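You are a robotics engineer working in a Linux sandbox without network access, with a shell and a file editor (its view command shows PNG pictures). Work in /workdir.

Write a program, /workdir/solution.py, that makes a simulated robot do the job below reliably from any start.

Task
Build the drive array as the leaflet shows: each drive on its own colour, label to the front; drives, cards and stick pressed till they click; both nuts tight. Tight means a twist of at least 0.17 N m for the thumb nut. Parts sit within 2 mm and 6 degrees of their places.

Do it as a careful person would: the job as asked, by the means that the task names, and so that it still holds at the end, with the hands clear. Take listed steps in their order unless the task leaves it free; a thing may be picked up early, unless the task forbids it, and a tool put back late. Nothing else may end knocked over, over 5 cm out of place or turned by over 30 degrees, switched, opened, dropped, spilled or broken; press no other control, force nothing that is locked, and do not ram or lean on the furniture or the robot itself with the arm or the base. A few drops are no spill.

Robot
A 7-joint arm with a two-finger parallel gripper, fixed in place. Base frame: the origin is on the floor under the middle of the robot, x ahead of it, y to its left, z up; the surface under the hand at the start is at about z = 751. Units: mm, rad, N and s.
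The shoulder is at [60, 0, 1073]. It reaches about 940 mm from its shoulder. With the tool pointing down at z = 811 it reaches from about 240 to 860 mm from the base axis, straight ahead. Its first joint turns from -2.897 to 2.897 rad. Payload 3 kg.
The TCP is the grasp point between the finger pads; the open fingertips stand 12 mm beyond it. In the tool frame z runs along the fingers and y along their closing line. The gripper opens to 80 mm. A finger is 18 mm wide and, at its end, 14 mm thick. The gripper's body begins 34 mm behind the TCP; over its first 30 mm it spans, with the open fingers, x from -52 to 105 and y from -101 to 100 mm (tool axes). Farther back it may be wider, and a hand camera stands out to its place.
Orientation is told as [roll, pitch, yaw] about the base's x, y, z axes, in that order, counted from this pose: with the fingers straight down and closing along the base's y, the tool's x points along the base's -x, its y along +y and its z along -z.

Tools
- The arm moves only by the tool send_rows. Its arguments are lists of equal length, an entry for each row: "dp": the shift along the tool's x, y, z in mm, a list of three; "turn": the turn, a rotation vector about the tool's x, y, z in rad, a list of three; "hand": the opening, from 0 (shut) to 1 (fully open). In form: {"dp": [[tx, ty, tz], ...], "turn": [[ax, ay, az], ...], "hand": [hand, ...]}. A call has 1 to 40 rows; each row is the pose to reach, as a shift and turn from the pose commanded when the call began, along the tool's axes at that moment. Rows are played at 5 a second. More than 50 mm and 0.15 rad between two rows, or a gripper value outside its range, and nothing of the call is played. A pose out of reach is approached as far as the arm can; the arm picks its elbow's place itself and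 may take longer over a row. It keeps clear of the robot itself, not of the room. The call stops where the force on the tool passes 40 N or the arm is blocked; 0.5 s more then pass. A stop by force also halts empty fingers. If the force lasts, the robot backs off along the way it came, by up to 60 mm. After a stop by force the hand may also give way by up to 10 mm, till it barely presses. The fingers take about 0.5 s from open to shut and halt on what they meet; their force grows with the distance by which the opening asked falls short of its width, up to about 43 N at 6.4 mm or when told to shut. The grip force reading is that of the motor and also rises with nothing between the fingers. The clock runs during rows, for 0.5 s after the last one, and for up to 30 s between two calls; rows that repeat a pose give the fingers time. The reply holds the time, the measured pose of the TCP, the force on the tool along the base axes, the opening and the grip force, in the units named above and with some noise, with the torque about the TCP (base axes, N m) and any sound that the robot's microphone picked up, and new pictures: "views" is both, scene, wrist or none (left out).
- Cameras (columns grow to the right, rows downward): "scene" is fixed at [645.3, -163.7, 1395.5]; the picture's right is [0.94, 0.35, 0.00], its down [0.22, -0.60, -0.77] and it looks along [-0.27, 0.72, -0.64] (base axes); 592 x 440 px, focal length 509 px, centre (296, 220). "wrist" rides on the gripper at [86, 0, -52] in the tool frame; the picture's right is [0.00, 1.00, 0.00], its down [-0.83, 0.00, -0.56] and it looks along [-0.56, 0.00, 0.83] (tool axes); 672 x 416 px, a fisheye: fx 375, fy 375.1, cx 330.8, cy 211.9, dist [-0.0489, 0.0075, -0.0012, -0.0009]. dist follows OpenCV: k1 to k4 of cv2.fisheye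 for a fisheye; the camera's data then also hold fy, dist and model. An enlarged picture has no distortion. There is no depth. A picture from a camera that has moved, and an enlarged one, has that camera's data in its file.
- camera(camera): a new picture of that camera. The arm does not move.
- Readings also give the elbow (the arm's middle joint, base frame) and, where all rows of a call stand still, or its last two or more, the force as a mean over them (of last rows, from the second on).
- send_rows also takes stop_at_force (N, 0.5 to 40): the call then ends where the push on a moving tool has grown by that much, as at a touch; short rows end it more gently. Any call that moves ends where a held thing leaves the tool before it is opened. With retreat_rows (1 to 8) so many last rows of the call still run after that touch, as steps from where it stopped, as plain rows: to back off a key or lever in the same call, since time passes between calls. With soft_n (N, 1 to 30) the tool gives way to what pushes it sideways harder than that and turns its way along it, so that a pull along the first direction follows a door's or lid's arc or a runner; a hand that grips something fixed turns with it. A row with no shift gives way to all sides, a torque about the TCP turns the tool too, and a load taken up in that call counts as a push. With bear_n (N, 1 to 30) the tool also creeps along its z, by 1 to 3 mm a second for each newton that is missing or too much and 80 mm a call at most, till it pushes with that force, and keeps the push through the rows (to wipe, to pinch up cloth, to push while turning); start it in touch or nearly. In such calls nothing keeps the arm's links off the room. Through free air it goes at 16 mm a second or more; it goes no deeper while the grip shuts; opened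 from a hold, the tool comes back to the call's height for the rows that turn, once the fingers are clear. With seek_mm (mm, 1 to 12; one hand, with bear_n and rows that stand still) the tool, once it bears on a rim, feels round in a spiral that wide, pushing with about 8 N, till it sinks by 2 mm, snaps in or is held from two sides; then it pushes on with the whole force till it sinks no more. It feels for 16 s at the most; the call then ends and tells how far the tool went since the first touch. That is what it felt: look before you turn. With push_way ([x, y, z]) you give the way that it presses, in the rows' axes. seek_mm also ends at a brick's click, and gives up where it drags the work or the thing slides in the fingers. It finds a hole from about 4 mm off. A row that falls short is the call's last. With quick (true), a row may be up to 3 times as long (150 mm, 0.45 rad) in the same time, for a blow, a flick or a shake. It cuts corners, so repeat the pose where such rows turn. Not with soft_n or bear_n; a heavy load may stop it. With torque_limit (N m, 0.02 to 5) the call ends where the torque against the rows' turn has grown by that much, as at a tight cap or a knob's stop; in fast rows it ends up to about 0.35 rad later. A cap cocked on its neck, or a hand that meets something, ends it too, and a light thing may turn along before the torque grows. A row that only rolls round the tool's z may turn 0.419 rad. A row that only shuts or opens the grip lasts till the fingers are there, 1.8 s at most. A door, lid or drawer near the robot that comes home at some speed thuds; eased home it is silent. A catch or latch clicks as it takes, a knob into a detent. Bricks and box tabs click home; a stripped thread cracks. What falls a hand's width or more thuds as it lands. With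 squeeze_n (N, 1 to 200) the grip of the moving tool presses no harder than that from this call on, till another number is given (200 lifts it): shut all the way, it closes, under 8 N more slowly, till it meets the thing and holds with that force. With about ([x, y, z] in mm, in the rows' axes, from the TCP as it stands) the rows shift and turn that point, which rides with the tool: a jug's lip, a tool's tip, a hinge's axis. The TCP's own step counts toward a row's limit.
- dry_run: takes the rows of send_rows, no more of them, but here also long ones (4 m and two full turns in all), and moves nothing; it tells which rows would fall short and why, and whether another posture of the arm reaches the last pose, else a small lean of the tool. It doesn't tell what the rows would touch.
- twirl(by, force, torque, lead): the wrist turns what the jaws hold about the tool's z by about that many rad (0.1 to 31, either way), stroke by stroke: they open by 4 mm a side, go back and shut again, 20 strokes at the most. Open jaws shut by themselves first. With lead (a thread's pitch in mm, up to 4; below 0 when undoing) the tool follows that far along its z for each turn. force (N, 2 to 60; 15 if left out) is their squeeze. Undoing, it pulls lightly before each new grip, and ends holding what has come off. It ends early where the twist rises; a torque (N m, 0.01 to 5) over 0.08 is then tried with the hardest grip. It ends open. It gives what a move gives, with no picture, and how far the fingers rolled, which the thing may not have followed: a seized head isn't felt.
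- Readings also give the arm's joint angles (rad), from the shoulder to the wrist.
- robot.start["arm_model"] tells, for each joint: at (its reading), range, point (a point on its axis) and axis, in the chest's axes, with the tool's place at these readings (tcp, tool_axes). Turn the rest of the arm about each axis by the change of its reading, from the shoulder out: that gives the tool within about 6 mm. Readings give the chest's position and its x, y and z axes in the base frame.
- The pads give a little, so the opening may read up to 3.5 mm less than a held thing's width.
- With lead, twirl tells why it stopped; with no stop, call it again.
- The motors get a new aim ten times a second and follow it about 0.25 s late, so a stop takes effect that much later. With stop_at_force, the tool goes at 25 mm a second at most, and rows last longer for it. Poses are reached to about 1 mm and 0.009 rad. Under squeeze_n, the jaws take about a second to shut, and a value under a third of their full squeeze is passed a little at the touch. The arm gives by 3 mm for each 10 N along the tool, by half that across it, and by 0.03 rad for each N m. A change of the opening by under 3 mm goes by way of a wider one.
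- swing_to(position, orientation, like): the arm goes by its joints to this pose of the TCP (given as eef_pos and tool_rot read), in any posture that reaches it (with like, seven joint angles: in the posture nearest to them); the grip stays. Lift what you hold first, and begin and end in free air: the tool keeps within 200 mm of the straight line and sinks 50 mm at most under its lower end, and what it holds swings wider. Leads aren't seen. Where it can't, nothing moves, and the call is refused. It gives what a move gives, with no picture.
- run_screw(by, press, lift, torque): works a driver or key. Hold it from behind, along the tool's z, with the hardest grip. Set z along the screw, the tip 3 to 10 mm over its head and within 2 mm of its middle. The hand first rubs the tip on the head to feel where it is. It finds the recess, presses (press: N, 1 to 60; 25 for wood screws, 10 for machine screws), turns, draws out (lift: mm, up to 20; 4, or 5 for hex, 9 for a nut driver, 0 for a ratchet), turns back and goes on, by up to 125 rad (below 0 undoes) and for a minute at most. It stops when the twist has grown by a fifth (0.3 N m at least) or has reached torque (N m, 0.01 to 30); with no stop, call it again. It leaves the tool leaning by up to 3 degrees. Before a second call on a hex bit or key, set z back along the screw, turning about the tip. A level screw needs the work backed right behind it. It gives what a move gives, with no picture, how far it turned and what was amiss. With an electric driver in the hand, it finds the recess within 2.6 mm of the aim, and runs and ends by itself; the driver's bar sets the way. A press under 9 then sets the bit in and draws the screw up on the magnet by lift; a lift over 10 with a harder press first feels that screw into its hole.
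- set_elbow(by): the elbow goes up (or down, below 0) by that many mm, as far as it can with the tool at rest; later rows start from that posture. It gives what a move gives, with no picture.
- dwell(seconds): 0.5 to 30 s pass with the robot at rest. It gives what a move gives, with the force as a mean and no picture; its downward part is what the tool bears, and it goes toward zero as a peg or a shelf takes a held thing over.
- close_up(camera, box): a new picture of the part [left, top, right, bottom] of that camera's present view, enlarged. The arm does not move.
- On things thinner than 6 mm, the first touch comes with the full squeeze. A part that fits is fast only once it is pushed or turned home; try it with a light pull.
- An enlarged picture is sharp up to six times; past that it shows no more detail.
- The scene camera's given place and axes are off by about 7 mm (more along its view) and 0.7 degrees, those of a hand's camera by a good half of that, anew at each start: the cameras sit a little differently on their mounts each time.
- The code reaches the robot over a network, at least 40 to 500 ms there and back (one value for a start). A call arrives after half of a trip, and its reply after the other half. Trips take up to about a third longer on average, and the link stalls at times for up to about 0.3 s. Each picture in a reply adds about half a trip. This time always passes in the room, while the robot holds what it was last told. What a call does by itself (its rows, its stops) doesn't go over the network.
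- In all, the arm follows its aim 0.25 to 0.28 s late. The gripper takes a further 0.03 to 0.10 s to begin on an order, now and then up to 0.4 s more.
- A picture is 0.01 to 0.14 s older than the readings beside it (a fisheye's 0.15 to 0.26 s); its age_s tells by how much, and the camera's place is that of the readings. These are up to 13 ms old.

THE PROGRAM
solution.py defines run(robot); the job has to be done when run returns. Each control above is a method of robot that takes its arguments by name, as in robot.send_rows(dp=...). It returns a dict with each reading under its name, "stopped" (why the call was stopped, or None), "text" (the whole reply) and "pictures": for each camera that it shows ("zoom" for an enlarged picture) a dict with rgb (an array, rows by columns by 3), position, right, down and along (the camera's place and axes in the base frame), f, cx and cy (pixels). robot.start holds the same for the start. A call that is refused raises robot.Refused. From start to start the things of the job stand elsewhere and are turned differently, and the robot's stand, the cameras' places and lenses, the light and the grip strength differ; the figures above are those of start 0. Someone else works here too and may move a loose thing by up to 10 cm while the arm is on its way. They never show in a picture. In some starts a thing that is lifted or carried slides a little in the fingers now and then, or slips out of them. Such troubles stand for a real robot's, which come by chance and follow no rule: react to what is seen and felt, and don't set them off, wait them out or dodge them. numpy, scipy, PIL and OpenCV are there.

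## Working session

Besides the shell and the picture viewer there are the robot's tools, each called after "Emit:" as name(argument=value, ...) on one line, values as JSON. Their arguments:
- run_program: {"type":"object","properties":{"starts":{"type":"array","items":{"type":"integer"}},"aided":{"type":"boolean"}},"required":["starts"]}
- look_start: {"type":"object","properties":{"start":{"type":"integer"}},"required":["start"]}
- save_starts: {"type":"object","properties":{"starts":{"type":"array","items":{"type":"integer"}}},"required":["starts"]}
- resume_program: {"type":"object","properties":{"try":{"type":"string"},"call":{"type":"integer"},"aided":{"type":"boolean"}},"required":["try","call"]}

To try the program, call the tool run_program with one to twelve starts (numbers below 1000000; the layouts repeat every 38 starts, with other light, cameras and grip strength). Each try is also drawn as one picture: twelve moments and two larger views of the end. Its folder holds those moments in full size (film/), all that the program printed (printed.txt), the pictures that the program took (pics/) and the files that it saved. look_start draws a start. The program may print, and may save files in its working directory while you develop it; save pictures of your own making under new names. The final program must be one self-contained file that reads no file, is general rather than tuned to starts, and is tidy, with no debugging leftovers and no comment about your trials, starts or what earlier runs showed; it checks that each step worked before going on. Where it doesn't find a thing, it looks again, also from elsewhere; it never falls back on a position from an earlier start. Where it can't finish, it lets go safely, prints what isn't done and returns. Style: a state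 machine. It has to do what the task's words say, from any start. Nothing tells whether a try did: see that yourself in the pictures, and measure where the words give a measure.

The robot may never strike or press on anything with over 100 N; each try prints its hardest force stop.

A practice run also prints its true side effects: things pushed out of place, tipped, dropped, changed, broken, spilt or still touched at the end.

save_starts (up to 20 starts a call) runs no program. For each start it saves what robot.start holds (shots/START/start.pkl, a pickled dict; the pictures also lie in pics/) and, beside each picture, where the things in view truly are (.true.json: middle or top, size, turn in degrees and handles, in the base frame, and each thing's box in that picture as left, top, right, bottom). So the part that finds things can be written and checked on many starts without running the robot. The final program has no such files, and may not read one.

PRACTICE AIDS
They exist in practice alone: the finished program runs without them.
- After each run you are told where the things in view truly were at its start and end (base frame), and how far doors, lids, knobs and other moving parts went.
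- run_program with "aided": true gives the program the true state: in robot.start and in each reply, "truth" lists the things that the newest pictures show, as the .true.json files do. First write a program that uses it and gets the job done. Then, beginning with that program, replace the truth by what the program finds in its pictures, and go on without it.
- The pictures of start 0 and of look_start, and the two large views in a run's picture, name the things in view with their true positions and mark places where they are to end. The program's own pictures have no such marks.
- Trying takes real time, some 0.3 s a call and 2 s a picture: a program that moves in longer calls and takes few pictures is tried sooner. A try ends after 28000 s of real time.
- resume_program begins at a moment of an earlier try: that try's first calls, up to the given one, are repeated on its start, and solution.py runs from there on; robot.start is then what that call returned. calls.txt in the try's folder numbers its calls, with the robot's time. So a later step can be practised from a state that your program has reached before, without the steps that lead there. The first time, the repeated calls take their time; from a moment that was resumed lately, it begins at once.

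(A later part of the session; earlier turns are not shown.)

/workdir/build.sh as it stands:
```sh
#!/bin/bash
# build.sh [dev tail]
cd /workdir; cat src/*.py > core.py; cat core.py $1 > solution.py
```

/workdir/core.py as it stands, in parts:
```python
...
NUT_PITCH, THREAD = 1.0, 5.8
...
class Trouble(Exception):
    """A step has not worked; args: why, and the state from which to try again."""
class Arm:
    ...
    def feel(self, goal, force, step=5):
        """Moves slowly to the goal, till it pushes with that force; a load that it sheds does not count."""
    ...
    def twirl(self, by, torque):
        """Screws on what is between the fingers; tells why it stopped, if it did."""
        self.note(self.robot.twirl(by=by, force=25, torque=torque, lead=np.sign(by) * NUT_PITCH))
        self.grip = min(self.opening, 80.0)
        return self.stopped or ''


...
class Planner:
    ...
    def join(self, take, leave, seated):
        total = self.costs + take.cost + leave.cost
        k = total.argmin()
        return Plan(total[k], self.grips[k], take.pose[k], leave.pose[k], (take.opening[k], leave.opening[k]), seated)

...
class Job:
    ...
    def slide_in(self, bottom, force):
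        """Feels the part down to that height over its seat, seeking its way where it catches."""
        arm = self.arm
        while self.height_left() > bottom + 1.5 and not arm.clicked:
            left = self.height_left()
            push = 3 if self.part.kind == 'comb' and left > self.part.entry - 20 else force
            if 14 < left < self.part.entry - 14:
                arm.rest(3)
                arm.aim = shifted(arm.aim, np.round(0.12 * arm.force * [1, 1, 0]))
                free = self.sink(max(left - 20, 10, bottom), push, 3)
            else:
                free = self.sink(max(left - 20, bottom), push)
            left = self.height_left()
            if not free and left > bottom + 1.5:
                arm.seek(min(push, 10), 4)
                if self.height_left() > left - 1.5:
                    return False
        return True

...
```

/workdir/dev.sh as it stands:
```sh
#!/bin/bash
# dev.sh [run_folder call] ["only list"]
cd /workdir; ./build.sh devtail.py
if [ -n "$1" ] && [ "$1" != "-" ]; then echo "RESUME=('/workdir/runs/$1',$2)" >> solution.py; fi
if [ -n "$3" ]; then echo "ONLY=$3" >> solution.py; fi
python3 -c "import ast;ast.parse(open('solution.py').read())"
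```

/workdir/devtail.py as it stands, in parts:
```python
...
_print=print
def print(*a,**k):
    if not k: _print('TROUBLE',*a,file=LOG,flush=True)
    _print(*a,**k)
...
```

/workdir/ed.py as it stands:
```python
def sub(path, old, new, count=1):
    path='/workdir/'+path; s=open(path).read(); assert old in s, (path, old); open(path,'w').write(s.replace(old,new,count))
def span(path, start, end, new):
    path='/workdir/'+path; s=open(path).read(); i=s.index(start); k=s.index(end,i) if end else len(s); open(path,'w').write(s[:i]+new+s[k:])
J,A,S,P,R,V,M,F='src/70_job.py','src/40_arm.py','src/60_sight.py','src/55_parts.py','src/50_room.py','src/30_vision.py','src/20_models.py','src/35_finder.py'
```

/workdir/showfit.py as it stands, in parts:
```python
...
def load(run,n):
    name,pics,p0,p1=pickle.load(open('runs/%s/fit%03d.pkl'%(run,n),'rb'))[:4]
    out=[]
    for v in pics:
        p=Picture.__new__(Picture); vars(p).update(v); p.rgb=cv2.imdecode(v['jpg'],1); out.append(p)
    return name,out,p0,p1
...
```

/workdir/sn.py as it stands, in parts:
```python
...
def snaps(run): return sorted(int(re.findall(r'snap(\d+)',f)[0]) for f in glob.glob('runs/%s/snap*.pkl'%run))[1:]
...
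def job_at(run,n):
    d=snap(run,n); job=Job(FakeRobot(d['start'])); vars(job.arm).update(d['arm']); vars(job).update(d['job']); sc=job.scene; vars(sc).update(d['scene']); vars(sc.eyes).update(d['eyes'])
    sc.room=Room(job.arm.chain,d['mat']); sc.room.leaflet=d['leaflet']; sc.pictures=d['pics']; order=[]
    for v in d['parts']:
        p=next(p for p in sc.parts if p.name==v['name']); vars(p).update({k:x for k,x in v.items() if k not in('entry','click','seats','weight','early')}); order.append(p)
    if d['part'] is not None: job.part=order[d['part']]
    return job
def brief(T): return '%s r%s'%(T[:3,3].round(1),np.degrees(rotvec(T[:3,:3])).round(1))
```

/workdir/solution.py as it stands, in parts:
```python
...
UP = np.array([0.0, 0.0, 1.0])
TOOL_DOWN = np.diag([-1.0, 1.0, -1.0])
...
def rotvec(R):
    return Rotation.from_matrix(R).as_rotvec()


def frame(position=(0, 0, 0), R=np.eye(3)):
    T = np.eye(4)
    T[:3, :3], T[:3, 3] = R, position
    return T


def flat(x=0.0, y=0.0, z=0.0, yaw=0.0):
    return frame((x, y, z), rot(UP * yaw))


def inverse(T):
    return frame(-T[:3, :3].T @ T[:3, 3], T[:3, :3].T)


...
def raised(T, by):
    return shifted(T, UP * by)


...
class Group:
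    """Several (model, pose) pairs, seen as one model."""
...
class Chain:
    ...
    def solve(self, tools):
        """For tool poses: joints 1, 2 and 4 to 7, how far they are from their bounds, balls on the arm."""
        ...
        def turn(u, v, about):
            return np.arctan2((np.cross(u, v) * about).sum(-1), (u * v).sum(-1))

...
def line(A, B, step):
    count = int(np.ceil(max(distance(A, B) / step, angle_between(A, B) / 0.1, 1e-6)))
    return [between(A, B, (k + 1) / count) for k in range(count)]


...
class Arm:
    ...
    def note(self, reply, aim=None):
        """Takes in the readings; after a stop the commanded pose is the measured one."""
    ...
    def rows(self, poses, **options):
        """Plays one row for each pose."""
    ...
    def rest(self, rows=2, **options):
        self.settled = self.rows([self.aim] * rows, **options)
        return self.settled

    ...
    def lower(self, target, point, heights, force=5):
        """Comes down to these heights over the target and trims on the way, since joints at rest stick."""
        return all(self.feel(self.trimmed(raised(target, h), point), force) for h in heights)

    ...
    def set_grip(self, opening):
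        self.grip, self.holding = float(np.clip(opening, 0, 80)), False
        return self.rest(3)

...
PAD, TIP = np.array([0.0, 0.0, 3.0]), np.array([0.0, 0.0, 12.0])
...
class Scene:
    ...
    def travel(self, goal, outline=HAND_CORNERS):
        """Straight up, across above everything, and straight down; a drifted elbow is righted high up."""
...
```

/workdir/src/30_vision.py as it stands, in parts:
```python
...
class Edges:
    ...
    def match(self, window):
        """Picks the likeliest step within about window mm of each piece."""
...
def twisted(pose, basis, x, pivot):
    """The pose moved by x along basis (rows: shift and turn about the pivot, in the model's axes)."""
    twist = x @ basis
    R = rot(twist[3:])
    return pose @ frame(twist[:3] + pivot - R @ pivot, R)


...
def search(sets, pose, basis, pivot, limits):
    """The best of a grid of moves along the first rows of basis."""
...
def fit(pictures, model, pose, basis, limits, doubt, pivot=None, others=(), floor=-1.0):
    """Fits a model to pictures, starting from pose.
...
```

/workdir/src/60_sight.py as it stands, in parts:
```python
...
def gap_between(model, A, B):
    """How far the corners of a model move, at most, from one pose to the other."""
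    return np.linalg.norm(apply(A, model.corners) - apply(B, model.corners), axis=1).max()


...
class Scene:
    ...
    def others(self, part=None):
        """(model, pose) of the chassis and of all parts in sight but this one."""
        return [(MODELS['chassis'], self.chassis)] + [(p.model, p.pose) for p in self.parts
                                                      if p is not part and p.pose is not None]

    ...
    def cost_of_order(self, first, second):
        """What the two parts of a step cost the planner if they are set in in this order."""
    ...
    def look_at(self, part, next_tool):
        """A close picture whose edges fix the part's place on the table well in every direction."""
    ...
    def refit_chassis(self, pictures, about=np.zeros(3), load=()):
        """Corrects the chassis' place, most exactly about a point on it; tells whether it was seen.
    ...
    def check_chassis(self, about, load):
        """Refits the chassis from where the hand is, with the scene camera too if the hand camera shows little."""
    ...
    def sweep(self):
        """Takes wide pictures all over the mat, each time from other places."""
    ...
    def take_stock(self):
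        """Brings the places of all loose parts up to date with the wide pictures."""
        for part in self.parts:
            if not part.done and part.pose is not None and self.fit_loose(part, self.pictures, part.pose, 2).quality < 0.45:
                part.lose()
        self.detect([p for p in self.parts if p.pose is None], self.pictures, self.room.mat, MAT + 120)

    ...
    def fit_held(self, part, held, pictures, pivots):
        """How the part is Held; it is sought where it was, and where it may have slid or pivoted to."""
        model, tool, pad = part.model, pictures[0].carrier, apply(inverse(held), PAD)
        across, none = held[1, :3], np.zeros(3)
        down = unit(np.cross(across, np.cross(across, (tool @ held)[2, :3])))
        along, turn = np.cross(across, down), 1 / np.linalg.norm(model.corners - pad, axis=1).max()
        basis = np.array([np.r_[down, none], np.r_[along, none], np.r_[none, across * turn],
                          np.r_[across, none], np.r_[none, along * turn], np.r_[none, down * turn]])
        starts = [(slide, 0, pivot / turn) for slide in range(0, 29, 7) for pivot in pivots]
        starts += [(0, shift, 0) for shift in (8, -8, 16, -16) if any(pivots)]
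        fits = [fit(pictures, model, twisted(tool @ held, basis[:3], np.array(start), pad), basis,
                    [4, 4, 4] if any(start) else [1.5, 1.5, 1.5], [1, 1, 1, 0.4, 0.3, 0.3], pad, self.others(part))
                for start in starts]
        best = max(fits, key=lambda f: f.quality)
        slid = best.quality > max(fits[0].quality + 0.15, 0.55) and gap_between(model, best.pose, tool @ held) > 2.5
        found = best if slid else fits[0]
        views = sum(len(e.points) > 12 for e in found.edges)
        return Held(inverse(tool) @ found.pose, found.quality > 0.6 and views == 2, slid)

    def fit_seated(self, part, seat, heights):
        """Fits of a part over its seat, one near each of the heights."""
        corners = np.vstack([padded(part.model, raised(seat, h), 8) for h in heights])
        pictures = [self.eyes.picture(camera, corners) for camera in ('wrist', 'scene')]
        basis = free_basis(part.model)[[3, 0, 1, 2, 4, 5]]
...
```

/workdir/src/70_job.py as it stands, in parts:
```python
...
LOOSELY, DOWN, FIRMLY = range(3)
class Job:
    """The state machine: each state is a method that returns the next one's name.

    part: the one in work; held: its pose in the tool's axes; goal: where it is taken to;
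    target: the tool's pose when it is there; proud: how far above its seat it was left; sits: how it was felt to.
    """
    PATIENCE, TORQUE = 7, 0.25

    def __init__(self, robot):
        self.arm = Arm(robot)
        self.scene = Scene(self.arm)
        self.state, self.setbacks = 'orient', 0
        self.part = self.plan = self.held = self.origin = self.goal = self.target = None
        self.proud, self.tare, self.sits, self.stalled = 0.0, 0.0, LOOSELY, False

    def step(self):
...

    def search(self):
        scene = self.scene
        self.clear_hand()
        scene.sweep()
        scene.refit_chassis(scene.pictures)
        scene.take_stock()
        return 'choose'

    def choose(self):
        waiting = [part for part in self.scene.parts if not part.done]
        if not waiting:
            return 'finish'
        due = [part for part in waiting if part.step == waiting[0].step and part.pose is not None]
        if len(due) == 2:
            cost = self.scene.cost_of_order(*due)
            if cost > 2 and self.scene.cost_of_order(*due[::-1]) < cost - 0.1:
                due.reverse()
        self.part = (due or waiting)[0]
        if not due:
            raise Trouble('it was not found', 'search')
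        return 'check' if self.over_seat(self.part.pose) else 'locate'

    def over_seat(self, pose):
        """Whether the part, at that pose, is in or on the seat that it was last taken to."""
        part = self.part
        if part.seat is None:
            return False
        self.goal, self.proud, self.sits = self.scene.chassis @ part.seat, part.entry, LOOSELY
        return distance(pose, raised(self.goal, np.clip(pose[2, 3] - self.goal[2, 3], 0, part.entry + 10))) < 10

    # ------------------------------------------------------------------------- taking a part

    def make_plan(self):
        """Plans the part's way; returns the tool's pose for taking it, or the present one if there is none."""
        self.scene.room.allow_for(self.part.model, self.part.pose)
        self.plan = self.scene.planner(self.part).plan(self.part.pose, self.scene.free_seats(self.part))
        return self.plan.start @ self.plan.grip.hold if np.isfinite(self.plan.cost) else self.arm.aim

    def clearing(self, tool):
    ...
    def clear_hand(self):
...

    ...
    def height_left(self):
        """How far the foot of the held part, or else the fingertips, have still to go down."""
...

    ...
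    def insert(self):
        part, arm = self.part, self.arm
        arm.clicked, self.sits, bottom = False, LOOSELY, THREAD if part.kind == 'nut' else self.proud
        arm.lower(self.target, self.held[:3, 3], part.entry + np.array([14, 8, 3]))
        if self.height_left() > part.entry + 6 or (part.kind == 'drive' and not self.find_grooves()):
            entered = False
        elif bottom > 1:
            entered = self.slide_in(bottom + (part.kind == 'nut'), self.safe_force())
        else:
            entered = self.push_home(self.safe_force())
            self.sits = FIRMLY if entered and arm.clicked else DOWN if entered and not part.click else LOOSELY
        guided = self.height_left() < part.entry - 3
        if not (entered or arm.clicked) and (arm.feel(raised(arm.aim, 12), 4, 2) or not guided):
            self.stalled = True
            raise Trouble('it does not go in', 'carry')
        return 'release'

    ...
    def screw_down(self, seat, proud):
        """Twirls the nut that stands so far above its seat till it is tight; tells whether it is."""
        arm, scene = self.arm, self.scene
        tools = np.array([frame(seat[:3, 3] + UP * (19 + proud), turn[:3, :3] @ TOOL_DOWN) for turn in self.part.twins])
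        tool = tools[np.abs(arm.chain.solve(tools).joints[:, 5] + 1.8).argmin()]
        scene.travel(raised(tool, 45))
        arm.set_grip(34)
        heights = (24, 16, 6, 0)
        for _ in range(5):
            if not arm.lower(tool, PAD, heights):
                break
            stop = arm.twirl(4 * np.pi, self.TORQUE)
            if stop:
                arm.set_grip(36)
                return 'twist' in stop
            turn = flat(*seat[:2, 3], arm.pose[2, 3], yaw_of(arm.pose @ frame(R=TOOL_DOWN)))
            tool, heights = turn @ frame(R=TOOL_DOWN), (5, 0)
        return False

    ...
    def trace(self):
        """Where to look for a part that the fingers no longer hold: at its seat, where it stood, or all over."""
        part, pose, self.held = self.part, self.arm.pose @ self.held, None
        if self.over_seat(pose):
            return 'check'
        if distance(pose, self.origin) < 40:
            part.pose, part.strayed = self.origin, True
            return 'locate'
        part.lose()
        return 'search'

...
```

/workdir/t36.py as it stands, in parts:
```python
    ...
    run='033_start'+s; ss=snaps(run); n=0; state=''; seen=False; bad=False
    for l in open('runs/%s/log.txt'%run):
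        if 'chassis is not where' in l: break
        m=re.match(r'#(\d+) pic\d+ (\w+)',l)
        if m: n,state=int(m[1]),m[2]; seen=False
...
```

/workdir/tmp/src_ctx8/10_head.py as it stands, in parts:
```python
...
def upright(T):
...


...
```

View /workdir/tmp/v.png

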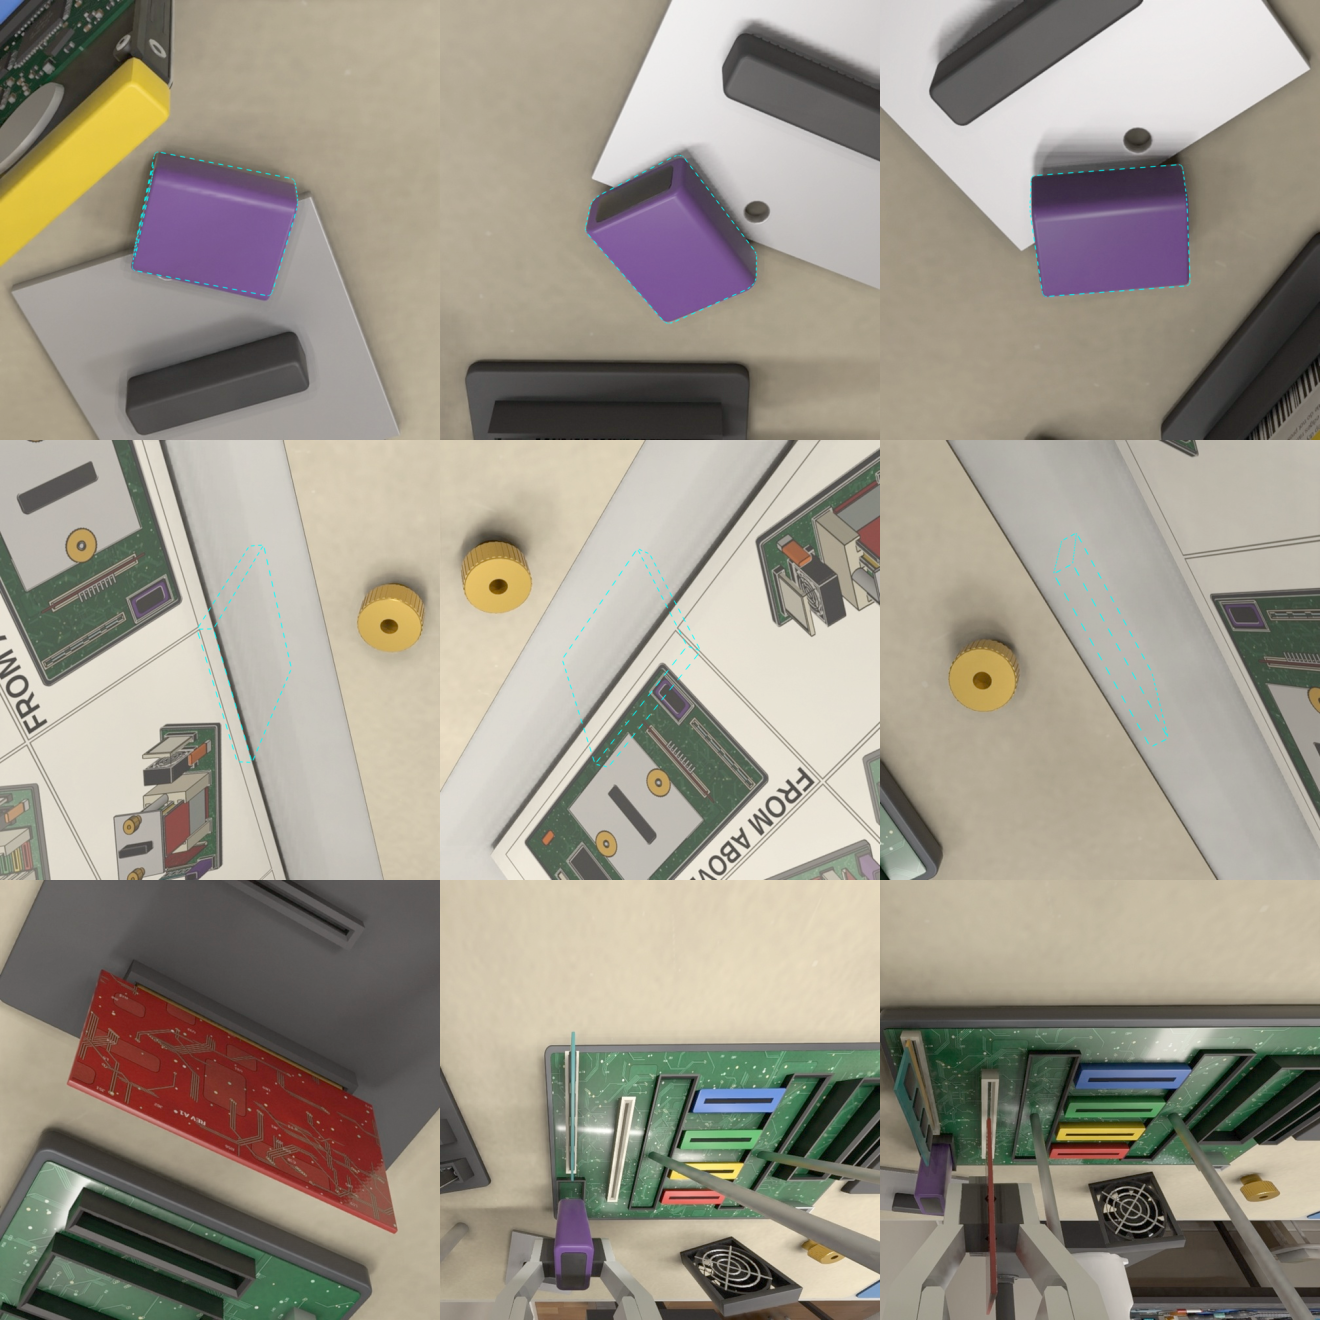

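```bash
cd /workdir && python3 - <<'EOF'
import glob,re
tot=0;lifts=0
for f in sorted(glob.glob('runs/0[12]*/log.txt')+glob.glob('runs/03*/log.txt')):
    L=open(f).read().split('\n'); st=''
    lifts+=sum(bool(re.match(r'#\d+ .*\bcarry',l)) for l in L)
    for i,l in enumerate(L):
        m=re.match(r'#\d+ (?:pic\d+ )?(\w+)',l)
        if m: st=m[1]
        if 'left the fingers' in l:
            tr=[x.strip() for x in L[max(0,i-4):i+1] if 'TRUTH' in x]; pv=L[i-1]
            call=re.search(r'#\d+ (\w+ \d+)',pv); row=re.search(r'row \d+',pv)
            print(f[5:17],st,l[8:26].split(':')[0],'|',call and call[1],row and row[0],'|',' ; '.join(re.sub(r'TRUTH #\d+ \w+ ','',t) for t in tr)[:90]); tot+=1
print(tot,lifts)
EOF
```

```text
029_start10/ carry top plate | send_ 11 row 3 | 
029_start10/ carry second thumb nut | send_ 11 row 5 | thumb nut [411. 528. 762.] -79.0 0
029_start16/ carry purple battery | send_ 11 row 5 | purple cache battery [430. 273. 769.] -80.0 90
029_start21/ carry second sleeve | send_ 11 None | long sleeve [131. 828. 780.] 151.0 0
029_start24/ carry second comb | send_ 11 row 11 | guide comb [141. 690. 800.] 42.0 90
029_start34/ carry first comb | swing 0 None | guide comb [222. 615. 782.] 143.0 0
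033_start41/ carry purple battery | send_ 11 None | purple cache battery [446. 353. 769.] 167.0 90
033_start41/ carry purple battery | send_ 11 row 3 | purple cache battery [451. 223. 773.] 89.0 0
033_start41/ align fan | send_ 10 row 5 | black fan [428. 488. 796.] -44.0 0
033_start41/ carry top plate | send_ 11 row 9 | 
033_start41/ carry first thumb nut | send_ 11 row 10 | thumb nut [478. 558. 762.] -165.0 180
033_start42/ carry purple battery | swing 0 None | purple cache battery [264. 318. 769.] -70.0 90
033_start42/ carry purple battery | send_ 11 row 5 | purple cache battery [210. 445. 769.] -1.0 90
033_start42/ carry purple battery | swing 0 None | purple cache battery [190. 548. 764.] 21.0 85
033_start42/ carry dust filter | send_ 11 row 5 | white dust filter [570. 276. 767.] -61.0 86
033_start43/ carry second thumb nut | send_ 11 row 4 | thumb nut [349. 132. 762.] 170.0 0
033_start46/ carry dust filter | swing 0 None | white dust filter [530. 396. 762.] -51.0 77 ; purple cache battery [510. 440. 788.] -51.0 
033_start52/ align memory card | send_ 10 row 10 | 
18 605
```

```bash
cd /workdir && cat t28.py
```

```text
from t12 import *
np.set_printoptions(precision=1,suppress=True)
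rng=np.random.default_rng(int(sys.argv[1])); kinds=sys.argv[2].split(',')
def side(T): k=np.abs(T[2,:3]).argmax(); return ('XYU' if T[2,k]>0 else 'xyz')[k]
for kind in kinds:
    t0=time.time(); g=grips_all_round(kind); print(kind,len(g),'%.1fs'%(time.time()-t0))
    for sd in KINDS[kind].sides+('z' if kind in('comb','battery') else ''):
      for rep in range(3):
        s=int(rng.integers(38)); C,parts,room=setup(s); P=[p for p in parts if p.kind==kind]
        if not P: continue
        p=P[0]
        for q in parts:
            if q.step<p.step: q.pose=seats_of(C,parts,q)[0]; q.done=True
        rel=Relief(room.mat,obstacles(C,parts,p))
        while True:
            T=flat(*(p.pose[:2,3]+rng.normal(0,60,2)),752,rng.uniform(0,6.3))@lying(p.model,sd); m=apply(inverse(room.mat),apply(T,p.model.corners))
            if rel.gaps(raised(T,1),skin(p.model.solids,5)).min()>3 and (np.abs(m[:,:2])<MAT/2).all(): break
        p.pose=T; out=[]
        for k in range(5):
            t0=time.time(); r=Planner(room,obstacles(C,parts,p),p).plan(p.pose,seats_of(C,parts,p))
            if np.isinf(r.cost): out.append('NONE'); break
            a,b=r.start@r.grip.hold,r.end@r.grip.hold
            out.append('%s>%s %.1f(g%.1f) w%d %d/%d %.0fs'%(side(p.pose),'SEAT' if r.seated else side(r.end),r.cost,r.grip.cost,r.grip.width,np.degrees(np.arccos(-a[2,2]))*np.sign(a[2,0]),np.degrees(np.arccos(-b[2,2]))*np.sign(b[2,0]),time.time()-t0))
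            if r.seated or upright(r.end): break
            p.pose=r.end; p.parked+=1
        print('  ',s,'r%d'%np.linalg.norm(T[:2,3]-[60,0]),' | '.join(out),flush=True)
```

```bash
cd /workdir
./dev.sh 033_start46 937 && cat >> solution.py <<'EOF'
def HOOK(job):
    arm,scene=job.arm,job.scene; seat=job.goal
    tools = np.array([frame(seat[:3, 3] + UP * 19, turn[:3, :3] @ TOOL_DOWN) for turn in job.part.twins])
    tool = tools[np.abs(arm.chain.solve(tools).joints[:, 5] + 1.8).argmin()]
    scene.travel(raised(tool, 45)); arm.set_grip(34); arm.lower(tool,PAD,(24,16,6,0))
    for sq in (25,200):
        arm.grip=0.; arm.rest(8,squeeze_n=sq); base=arm.aim
        for k in range(1,9):
            T=base@flat(yaw=0.03*k*k/2)
            r=job.arm.robot.send_rows(dp=[[0,0,0]]*6,turn=[rotvec((inverse(arm.aim)@T)[:3,:3]).tolist()]*6,hand=[0]*6); arm.note(r,T)
            _print(sq,'turn %.2f'%(0.03*k*k/2),r.get('mean torque',r['wrist_torque']),r.get('mean force'),r['grip_force'],r['opening'])
        arm.set_grip(34); arm.rows(line(arm.aim,base,5))
    return True
EOF
```

```text
(no output)
```

Emit:
resume_program(try="033_start46", call=937, aided=true)

```text
start 46: the program ran to its end; ended at 2124 s after 28 calls; force stops 0; side effects: none; picture: runs/034_start46/film.png
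truly, at the start (base frame, mm): array chassis middle [415.0, 499.0, 826.0], turned 129.0 degrees; guide comb middle [-56.0, 561.0, 782.0], turned 145.0 degrees; long sleeve middle [189.0, 325.0, 780.0], turned 174.0 degrees; guide comb middle [233.0, 492.0, 782.0], turned -162.0 degrees; long sleeve middle [243.0, 283.0, 780.0], turned 165.0 degrees; top plate middle [104.0, 432.0, 762.0], turned -56.0 degrees; black fan middle [461.0, 138.0, 782.0], turned 62.0 degrees; white dust filter middle [594.0, 255.0, 788.0], turned -42.0 degrees; purple cache battery middle [361.0, 306.0, 773.0], turned -102.0 degrees; red array drive middle [224.0, 642.0, 813.0], turned -47.0 degrees; yellow array drive middle [180.0, 601.0, 813.0], turned -47.0 degrees; green array drive middle [246.0, 663.0, 813.0], turned -47.0 degrees; blue array drive middle [202.0, 622.0, 813.0], turned -47.0 degrees; thumb nut middle [290.0, 438.0, 762.0], turned -150.0 degrees; thumb nut middle [300.0, 174.0, 762.0], turned -145.0 degrees; red controller card middle [509.0, 296.0, 790.0], turned -42.0 degrees
truly, at the end (base frame, mm): array chassis middle [415.0, 497.0, 826.0], turned 128.0 degrees; guide comb middle [441.0, 465.0, 796.0], turned -52.0 degrees; long sleeve middle [442.0, 463.0, 854.0], turned 164.0 degrees; guide comb middle [389.0, 530.0, 796.0], turned 128.0 degrees; top plate middle [415.0, 498.0, 893.0], turned 128.0 degrees; black fan middle [355.0, 551.0, 796.0], turned 128.0 degrees; white dust filter middle [336.0, 576.0, 796.0], turned -52.0 degrees; purple cache battery middle [511.0, 436.0, 787.0], turned -52.0 degrees; red array drive middle [443.0, 520.0, 827.0], turned 128.0 degrees; yellow array drive middle [424.0, 505.0, 827.0], turned 128.0 degrees; green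 array drive middle [405.0, 490.0, 827.0], turned 128.0 degrees; blue array drive middle [387.0, 475.0, 827.0], turned 128.0 degrees; thumb nut middle [442.0, 463.0, 897.0], turned 173.0 degrees; thumb nut middle [300.0, 174.0, 762.0], turned -145.0 degrees; red controller card middle [462.0, 437.0, 798.0], turned 129.0 degrees; teal memory module middle [463.0, 398.0, 781.0], turned 129.0 degrees
25 turn 0.01 [0.09, -0.05, 0.05] [0.14, 0.29, 0.23] 21.4 23.5
25 turn 0.06 [0.1, -0.05, 0.01] [-0.32, 0.45, 0.17] 21.4 23.5
25 turn 0.14 [-0.11, 0.04, 0.02] [-0.52, 0.57, 0.22] 22.1 23.5
25 turn 0.24 [-0.06, 0.01, -0.06] [0.05, -0.81, 2.16] 20.4 23.0
25 turn 0.38 [-0.05, 0.03, 0.17] [0.61, -0.05, 0.43] 19.4 22.8
25 turn 0.54 [0.07, -0.02, -0.03] [0.06, -0.48, 0.33] 21.2 23.5
25 turn 0.73 [0.03, -0.03, 0.01] [3.75, 3.11, -0.06] 21.1 23.5
25 turn 0.96 [-0.03, 0.04, 0.11] [3.82, 2.14, 0.82] 20.6 23.0
200 turn 0.01 [0.08, 0.01, 0.14] [0.22, 0.14, 0.34] 37.2 23.5
200 turn 0.06 [-0.04, 0.03, 0.09] [0.52, -1.03, 0.38] 37.4 23.2
200 turn 0.14 [-0.18, 0.04, 0.01] [0.49, 0.12, 0.25] 36.4 22.8
200 turn 0.24 [-0.15, 0.05, -0.11] [0.67, 0.06, 0.41] 36.9 23.2
200 turn 0.38 [-0.09, 0.06, 0.22] [0.29, 0.53, 0.56] 37.0 22.7
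200 turn 0.54 [0.08, -0.02, 0.1] [2.55, 1.54, 1.4] 36.9 23.2
200 turn 0.73 [0.11, 0.01, -0.05] [4.05, 2.34, 0.13] 36.8 23.2
200 turn 0.96 [-0.04, 0.06, 0.22] [3.59, -0.37, 0.56] 37.5 23.2
```

```bash
cd /workdir && python3 - <<'EOF'
from ed import *
sub(J,"    PATIENCE, TORQUE = 7, 0.25\n","    PATIENCE, TORQUES = 12, (0.25, 0.25, 0.25, 0.25, 0.24, 0.23, 0.22, 0.21)\n")
sub(J,"        for _ in range(5):\n            if not arm.lower(tool, PAD, heights):","        for torque in self.TORQUES:\n            if not arm.lower(tool, PAD, heights):")
sub(J,"arm.twirl(4 * np.pi, self.TORQUE)","arm.twirl(4 * np.pi, torque)")
sub(A,"force=25, torque=torque","force=45, torque=torque")
span(J,"    def search(self)","    # ------------------------------------------------------------------------- taking a part",'''    def search(self):
        scene, part = self.scene, self.part
        self.clear_hand()
        scene.sweep()
        scene.refit_chassis(scene.pictures)
        scene.take_stock()
        return self.seek_at_seat() if part.pose is None and part.seat is not None else 'choose'

    def choose(self):
        waiting = [part for part in self.scene.parts if not part.done]
        if not waiting:
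            return 'finish'
        due = [part for part in waiting if part.step == waiting[0].step]
        if len(due) == 2 and all(part.pose is not None for part in due):
            cost = self.scene.cost_of_order(*due)
            if cost > 2 and self.scene.cost_of_order(*due[::-1]) < cost - 0.1:
                due.reverse()
        self.part = min(due, key=lambda part: (not part.strayed, part.pose is not None))
        if self.part.pose is None:
            raise Trouble('it was not found', 'search')
        return self.seek_at_seat() if self.over_seat(self.part.pose) else 'locate'

    def over_seat(self, pose):
        """Whether the part, at that pose, is in or above the seat that it was last taken to."""
        seat = self.part.seat
        return seat is not None and upright(pose) and np.linalg.norm((pose - self.scene.chassis @ seat)[:2, 3]) < 10

    def seek_at_seat(self):
        self.goal, self.proud, self.sits = self.scene.chassis @ self.part.seat, self.part.entry, LOOSELY
        return 'check'

''')
sub(J,"""        if self.over_seat(pose):
            return 'check'
""","""        if self.over_seat(pose):
            return self.seek_at_seat()
""")
sub(J,"""        guided = self.height_left() < part.entry - 3
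        if not (entered or arm.clicked) and (arm.feel(raised(arm.aim, 12), 4, 2) or not guided):
""","""        guided = self.height_left() < part.entry - 3
        if arm.clicked or self.height_left() < min(part.entry / 2, 3.5):
            return 'release'
        if not entered and (arm.feel(raised(arm.aim, 12), 4, 2) or not guided):
""")
EOF
grep -n "def check" -A28 src/70_job.py | head -5; grep -n "def upright" -A4 src/10_head.py; grep -n "def distance" -A3 src/10_head.py
```

```text
352:    def check(self):
353-        """Looks whether the part is down in its seat."""
354-        part = self.part
355-        self.clear_hand()
356-        fits = self.scene.fit_seated(part, self.goal, np.arange(0, self.proud + 10, 3))
68:def upright(T):
69-    return T[2, 2] > 0.85
70-
71-
72-def angle_between(A, B):
76:def distance(A, B):
77-    return np.linalg.norm(A[:3, 3] - B[:3, 3])
78-
79-
```

```bash
cd /workdir && python3 - <<'EOF'
from ed import *
sub(J,"""        guided = self.height_left() < part.entry - 3
        if arm.clicked or self.height_left() < min(part.entry / 2, 3.5):
            return 'release'
        if not entered and (arm.feel(raised(arm.aim, 12), 4, 2) or not guided):
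""","""        left = self.height_left()
        if part.kind == 'nut':
            entered &= left > THREAD - 2
        else:
            entered |= arm.clicked or left < min(part.entry / 2, 3.5)
        if not entered and (arm.feel(raised(arm.aim, 12), 4, 2) or left > part.entry - 3):
""")
sub(J,"""        part = self.part
        self.clear_hand()
        fits = self.scene.fit_seated(part, self.goal, np.arange(0, self.proud + 10, 3))
        best = max(fits, key=lambda f: f.quality)
""","""        part, scene, heights = self.part, self.scene, np.arange(0, self.proud + 10, 3)
        self.clear_hand()
        fits = scene.fit_seated(part, self.goal, heights)
        if self.sits == LOOSELY and max(map(evidence, fits)) < 4:
            part.pose = self.goal
            scene.look_at(part, self.arm.aim)
            scene.check_chassis(part.seat[:3, 3], [])
            self.goal = scene.chassis @ part.seat
            fits = scene.fit_seated(part, self.goal, heights)
        best = max(fits, key=lambda f: f.quality)
""")
span(S,"        fits = [fit(pictures, model, twisted(tool @ held","        views = sum",'''        kept, near, *far = (fit(pictures, model, twisted(tool @ held, basis[:3], np.array(start), pad), basis, limits,
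                                [doubt] * 3 + [0.4, 0.3, 0.3], pad, self.others(part))
                            for start, limits, doubt in [(none, [], 0.5), (none, [1.5] * 3, 1)] + [(s, [4] * 3, 1) for s in starts])
        found = max(far, key=lambda f: f.quality)
        if found.quality < max(near.quality + 0.15, 0.55):
            found = near
        slid = found.quality > max(kept.quality + 0.15, 0.55) and gap_between(model, found.pose, tool @ held) > 1.8
''')
EOF
sed -n '/def fit_held/,/def fit_seated/p' src/60_sight.py; ./build.sh; cat > t38.py <<'EOF'
from sn import *
import sys,re,core
_fit=core.fit; FL=[]
def spy(*a,**k):
    f=_fit(*a,**k); FL.append(f); return f
core.fit=spy
for s in sys.argv[1:]:
    run='033_start'+s; ss=snaps(run); n=0; truth=''; cnt=0
    for l in open('runs/%s/log.txt'%run):
        m=re.match(r'#(\d+) pic\d+ (\w+)',l)
        if m: n,state=int(m[1]),m[2]
        if 'HELD' in l: truth=re.sub(r'\s+',' ',l[l.index('['):].strip())
        m=re.match(r'\s+fit (\d+) held',l)
        if m and state=='examine':
            job=job_at(run,max(k for k in ss if k<=n)); sc=job.scene; part=job.part
            name,pics,p0,p1=load(run,int(m[1])); held=inverse(pics[0].carrier)@p0
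            FL.clear(); r=sc.fit_held(part,held,pics,[0]); cnt+=1
            if r.slid or 'SLID' in l: print(s,m[1],name,'old'*('SLID' in l),'new'*bool(r.slid),[int(100*f.quality) for f in FL],[len(e.points) for e in FL[1].edges],re.sub(r'\s+',' ',brief(inverse(held)@r.pose)),'T',truth,flush=True)
    print(s,cnt)
EOF
(time python3 t38.py 38 39 41 42 43 > tmp/a.txt & python3 t38.py 44 46 49 50 52 > tmp/b.txt; wait); cat tmp/a.txt tmp/b.txt
```

```text
    def fit_held(self, part, held, pictures, pivots):
        """How the part is Held; it is sought where it was, and where it may have slid or pivoted to."""
        model, tool, pad = part.model, pictures[0].carrier, apply(inverse(held), PAD)
        across, none = held[1, :3], np.zeros(3)
        down = unit(np.cross(across, np.cross(across, (tool @ held)[2, :3])))
        along, turn = np.cross(across, down), 1 / np.linalg.norm(model.corners - pad, axis=1).max()
        basis = np.array([np.r_[down, none], np.r_[along, none], np.r_[none, across * turn],
                          np.r_[across, none], np.r_[none, along * turn], np.r_[none, down * turn]])
        starts = [(slide, 0, pivot / turn) for slide in range(0, 29, 7) for pivot in pivots]
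        starts += [(0, shift, 0) for shift in (8, -8, 16, -16) if any(pivots)]
        kept, near, *far = (fit(pictures, model, twisted(tool @ held, basis[:3], np.array(start), pad), basis, limits,
                                [doubt] * 3 + [0.4, 0.3, 0.3], pad, self.others(part))
                            for start, limits, doubt in [(none, [], 0.5), (none, [1.5] * 3, 1)] + [(s, [4] * 3, 1) for s in starts])
        found = max(far, key=lambda f: f.quality)
        if found.quality < max(near.quality + 0.15, 0.55):
            found = near
        slid = found.quality > max(kept.quality + 0.15, 0.55) and gap_between(model, found.pose, tool @ held) > 1.8
        views = sum(len(e.points) > 12 for e in found.edges)
        return Held(inverse(tool) @ found.pose, found.quality > 0.6 and views == 2, slid)

    def fit_seated(self, part, seat, heights):
38 5 memory  new [52, 76, 78, 45, 32, 21, 19] [110, 78] [0.5 0. 1.2] r[-0.3 -2.9 -0.4] T 
38 76 comb old new [25, 46, 74, 36, 41, 23, 19] [78, 19] [-0.1 6.4 -1.1] r[ 3. -0. 0.1] T [ 2. 6.6 0.1 0. -0.2]
38 19
39 17
41 84 comb  new [72, 94, 94, 56, 26, 27, 22] [20, 109] [ 0.3 -1. 1.8] r[ 0.1 -0.1 -0. ] T [ 2.2 -0.8 0.2 0. -0.1]
41 165 plate  new [42, 93, 93, 92, 37, 22, 28] [114, 3] [ 0.1 0.2 -2.4] r[ 0.4 -0.1 0.1] T [-0.2 -0.5 -2.4 0. 0.1]
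41 170 plate  new [42, 93, 93, 84, 40, 25, 25] [113, 3] [-0.1 0.1 -2.2] r[0.1 0.2 0.3] T [-0.2 -0.5 -2.4 0. 0.1]
41 175 plate  new [41, 94, 94, 94, 37, 26, 27] [114, 3] [ 0.1 0.1 -2.2] r[0.1 0. 0.1] T [-0.2 -0.5 -2.4 0. 0.1]
41 180 plate  new [42, 93, 93, 93, 40, 24, 25] [112, 3] [-0. 0. -2.1] r[ 0.1 -0. 0. ] T [-0.2 -0.5 -2.4 0. 0.1]
41 23
42 94 fan  new [39, 79, 80, 66, 46, 48, 47] [52, 48] [-1.6 0.5 0.5] r[ 0.1 -0.2 -0.1] T [-1.6 0.5 -0.1 0. 0.4]
42 102 comb old  [25, 25, 32, 18, 13, 9, 10] [28, 142] [-0.5 0.3 0.3] r[0. 0.2 0.2] T [ 2.2 7.4 -0.9 0. -0.2]
42 17
43 38 stick old new [32, 30, 35, 69, 75, 65, 66] [38] [ 5.5 -0.5 -17.4] r[-0.1 -2.7 -0.1] T [-0. -0.3 0.2 0. -0.1]
43 131 nut  new [80, 100, 100, 58, 26, 24, 24] [56] [-0.1 1.6 1.7] r[ 1.2 0.1 -0. ] T [ 0.4 0.4 0.8 0. -15.8]
43 152 nut  new [77, 95, 92, 42, 12, 25, 26] [54] [-0.3 1.6 1.4] r[ 1.3 -0. -0. ] T [ 0.1 -0. -0. 0. 49.1]
43 18
44 13 memory  new [67, 92, 88, 63, 35, 32, 30] [29, 104] [-0.2 -0.3 0.5] r[-2. -0.2 0.3] T [ 0.6 -0.4 0.3 0. 0.4]
44 18
46 46 filter old new [18, 41, 63, 48, 20, 7, 7] [56, 54] [-3.3 0.5 -0.1] r[ 0. -0. -2.2] T [ -5.6 0.9 0.3 84. -85.9]
46 60 filter old  [19, 54, 56, 49, 49, 31, 25] [52, 67] [-0.9 0. -1.2] r[-0. 1.6 0.1] T [-1.5 -0.5 -0. 90. -0.1]
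46 20
49 21 card  new [67, 93, 93, 71, 63, 50, 51] [37, 78] [-0.1 1.6 -1.6] r[1.6 0.4 0.1] T [-4.2 1.1 -0.8 2. -0.2]
49 21
50 109 drive  new [55, 79, 79, 48, 58, 50, 46] [72, 80] [0.4 2.6 0.5] r[ 1.1 -0.2 -0.2] T [ 0.1 1.4 0.5 2. -1.2]
50 18
52 75 sleeve old new [22, 64, 90, 96, 56, 46, 43] [44, 90] [ 0.5 -4.2 -1.6] r[-2.7 -0. 0.1] T [ 0.3 -2.9 -0.8 3. -65.8]
52 132 plate old new [17, 35, 78, 80, 39, 23, 19] [107, 111] [ 0.1 0.6 -5.4] r[-3.5 0.1 0. ] T [-0.6 1.6 -5.4 4. 0.2]
52 150 plate  new [39, 86, 86, 51, 32, 25, 25] [107, 104] [ 0.1 -1.1 -1.4] r[-2.9 0.2 -0. ] T [ 0.2 -0.6 -1.5 3. 0.1]
52 24
real	1m27.520s
user	1m25.494s
sys	0m0.905s
```

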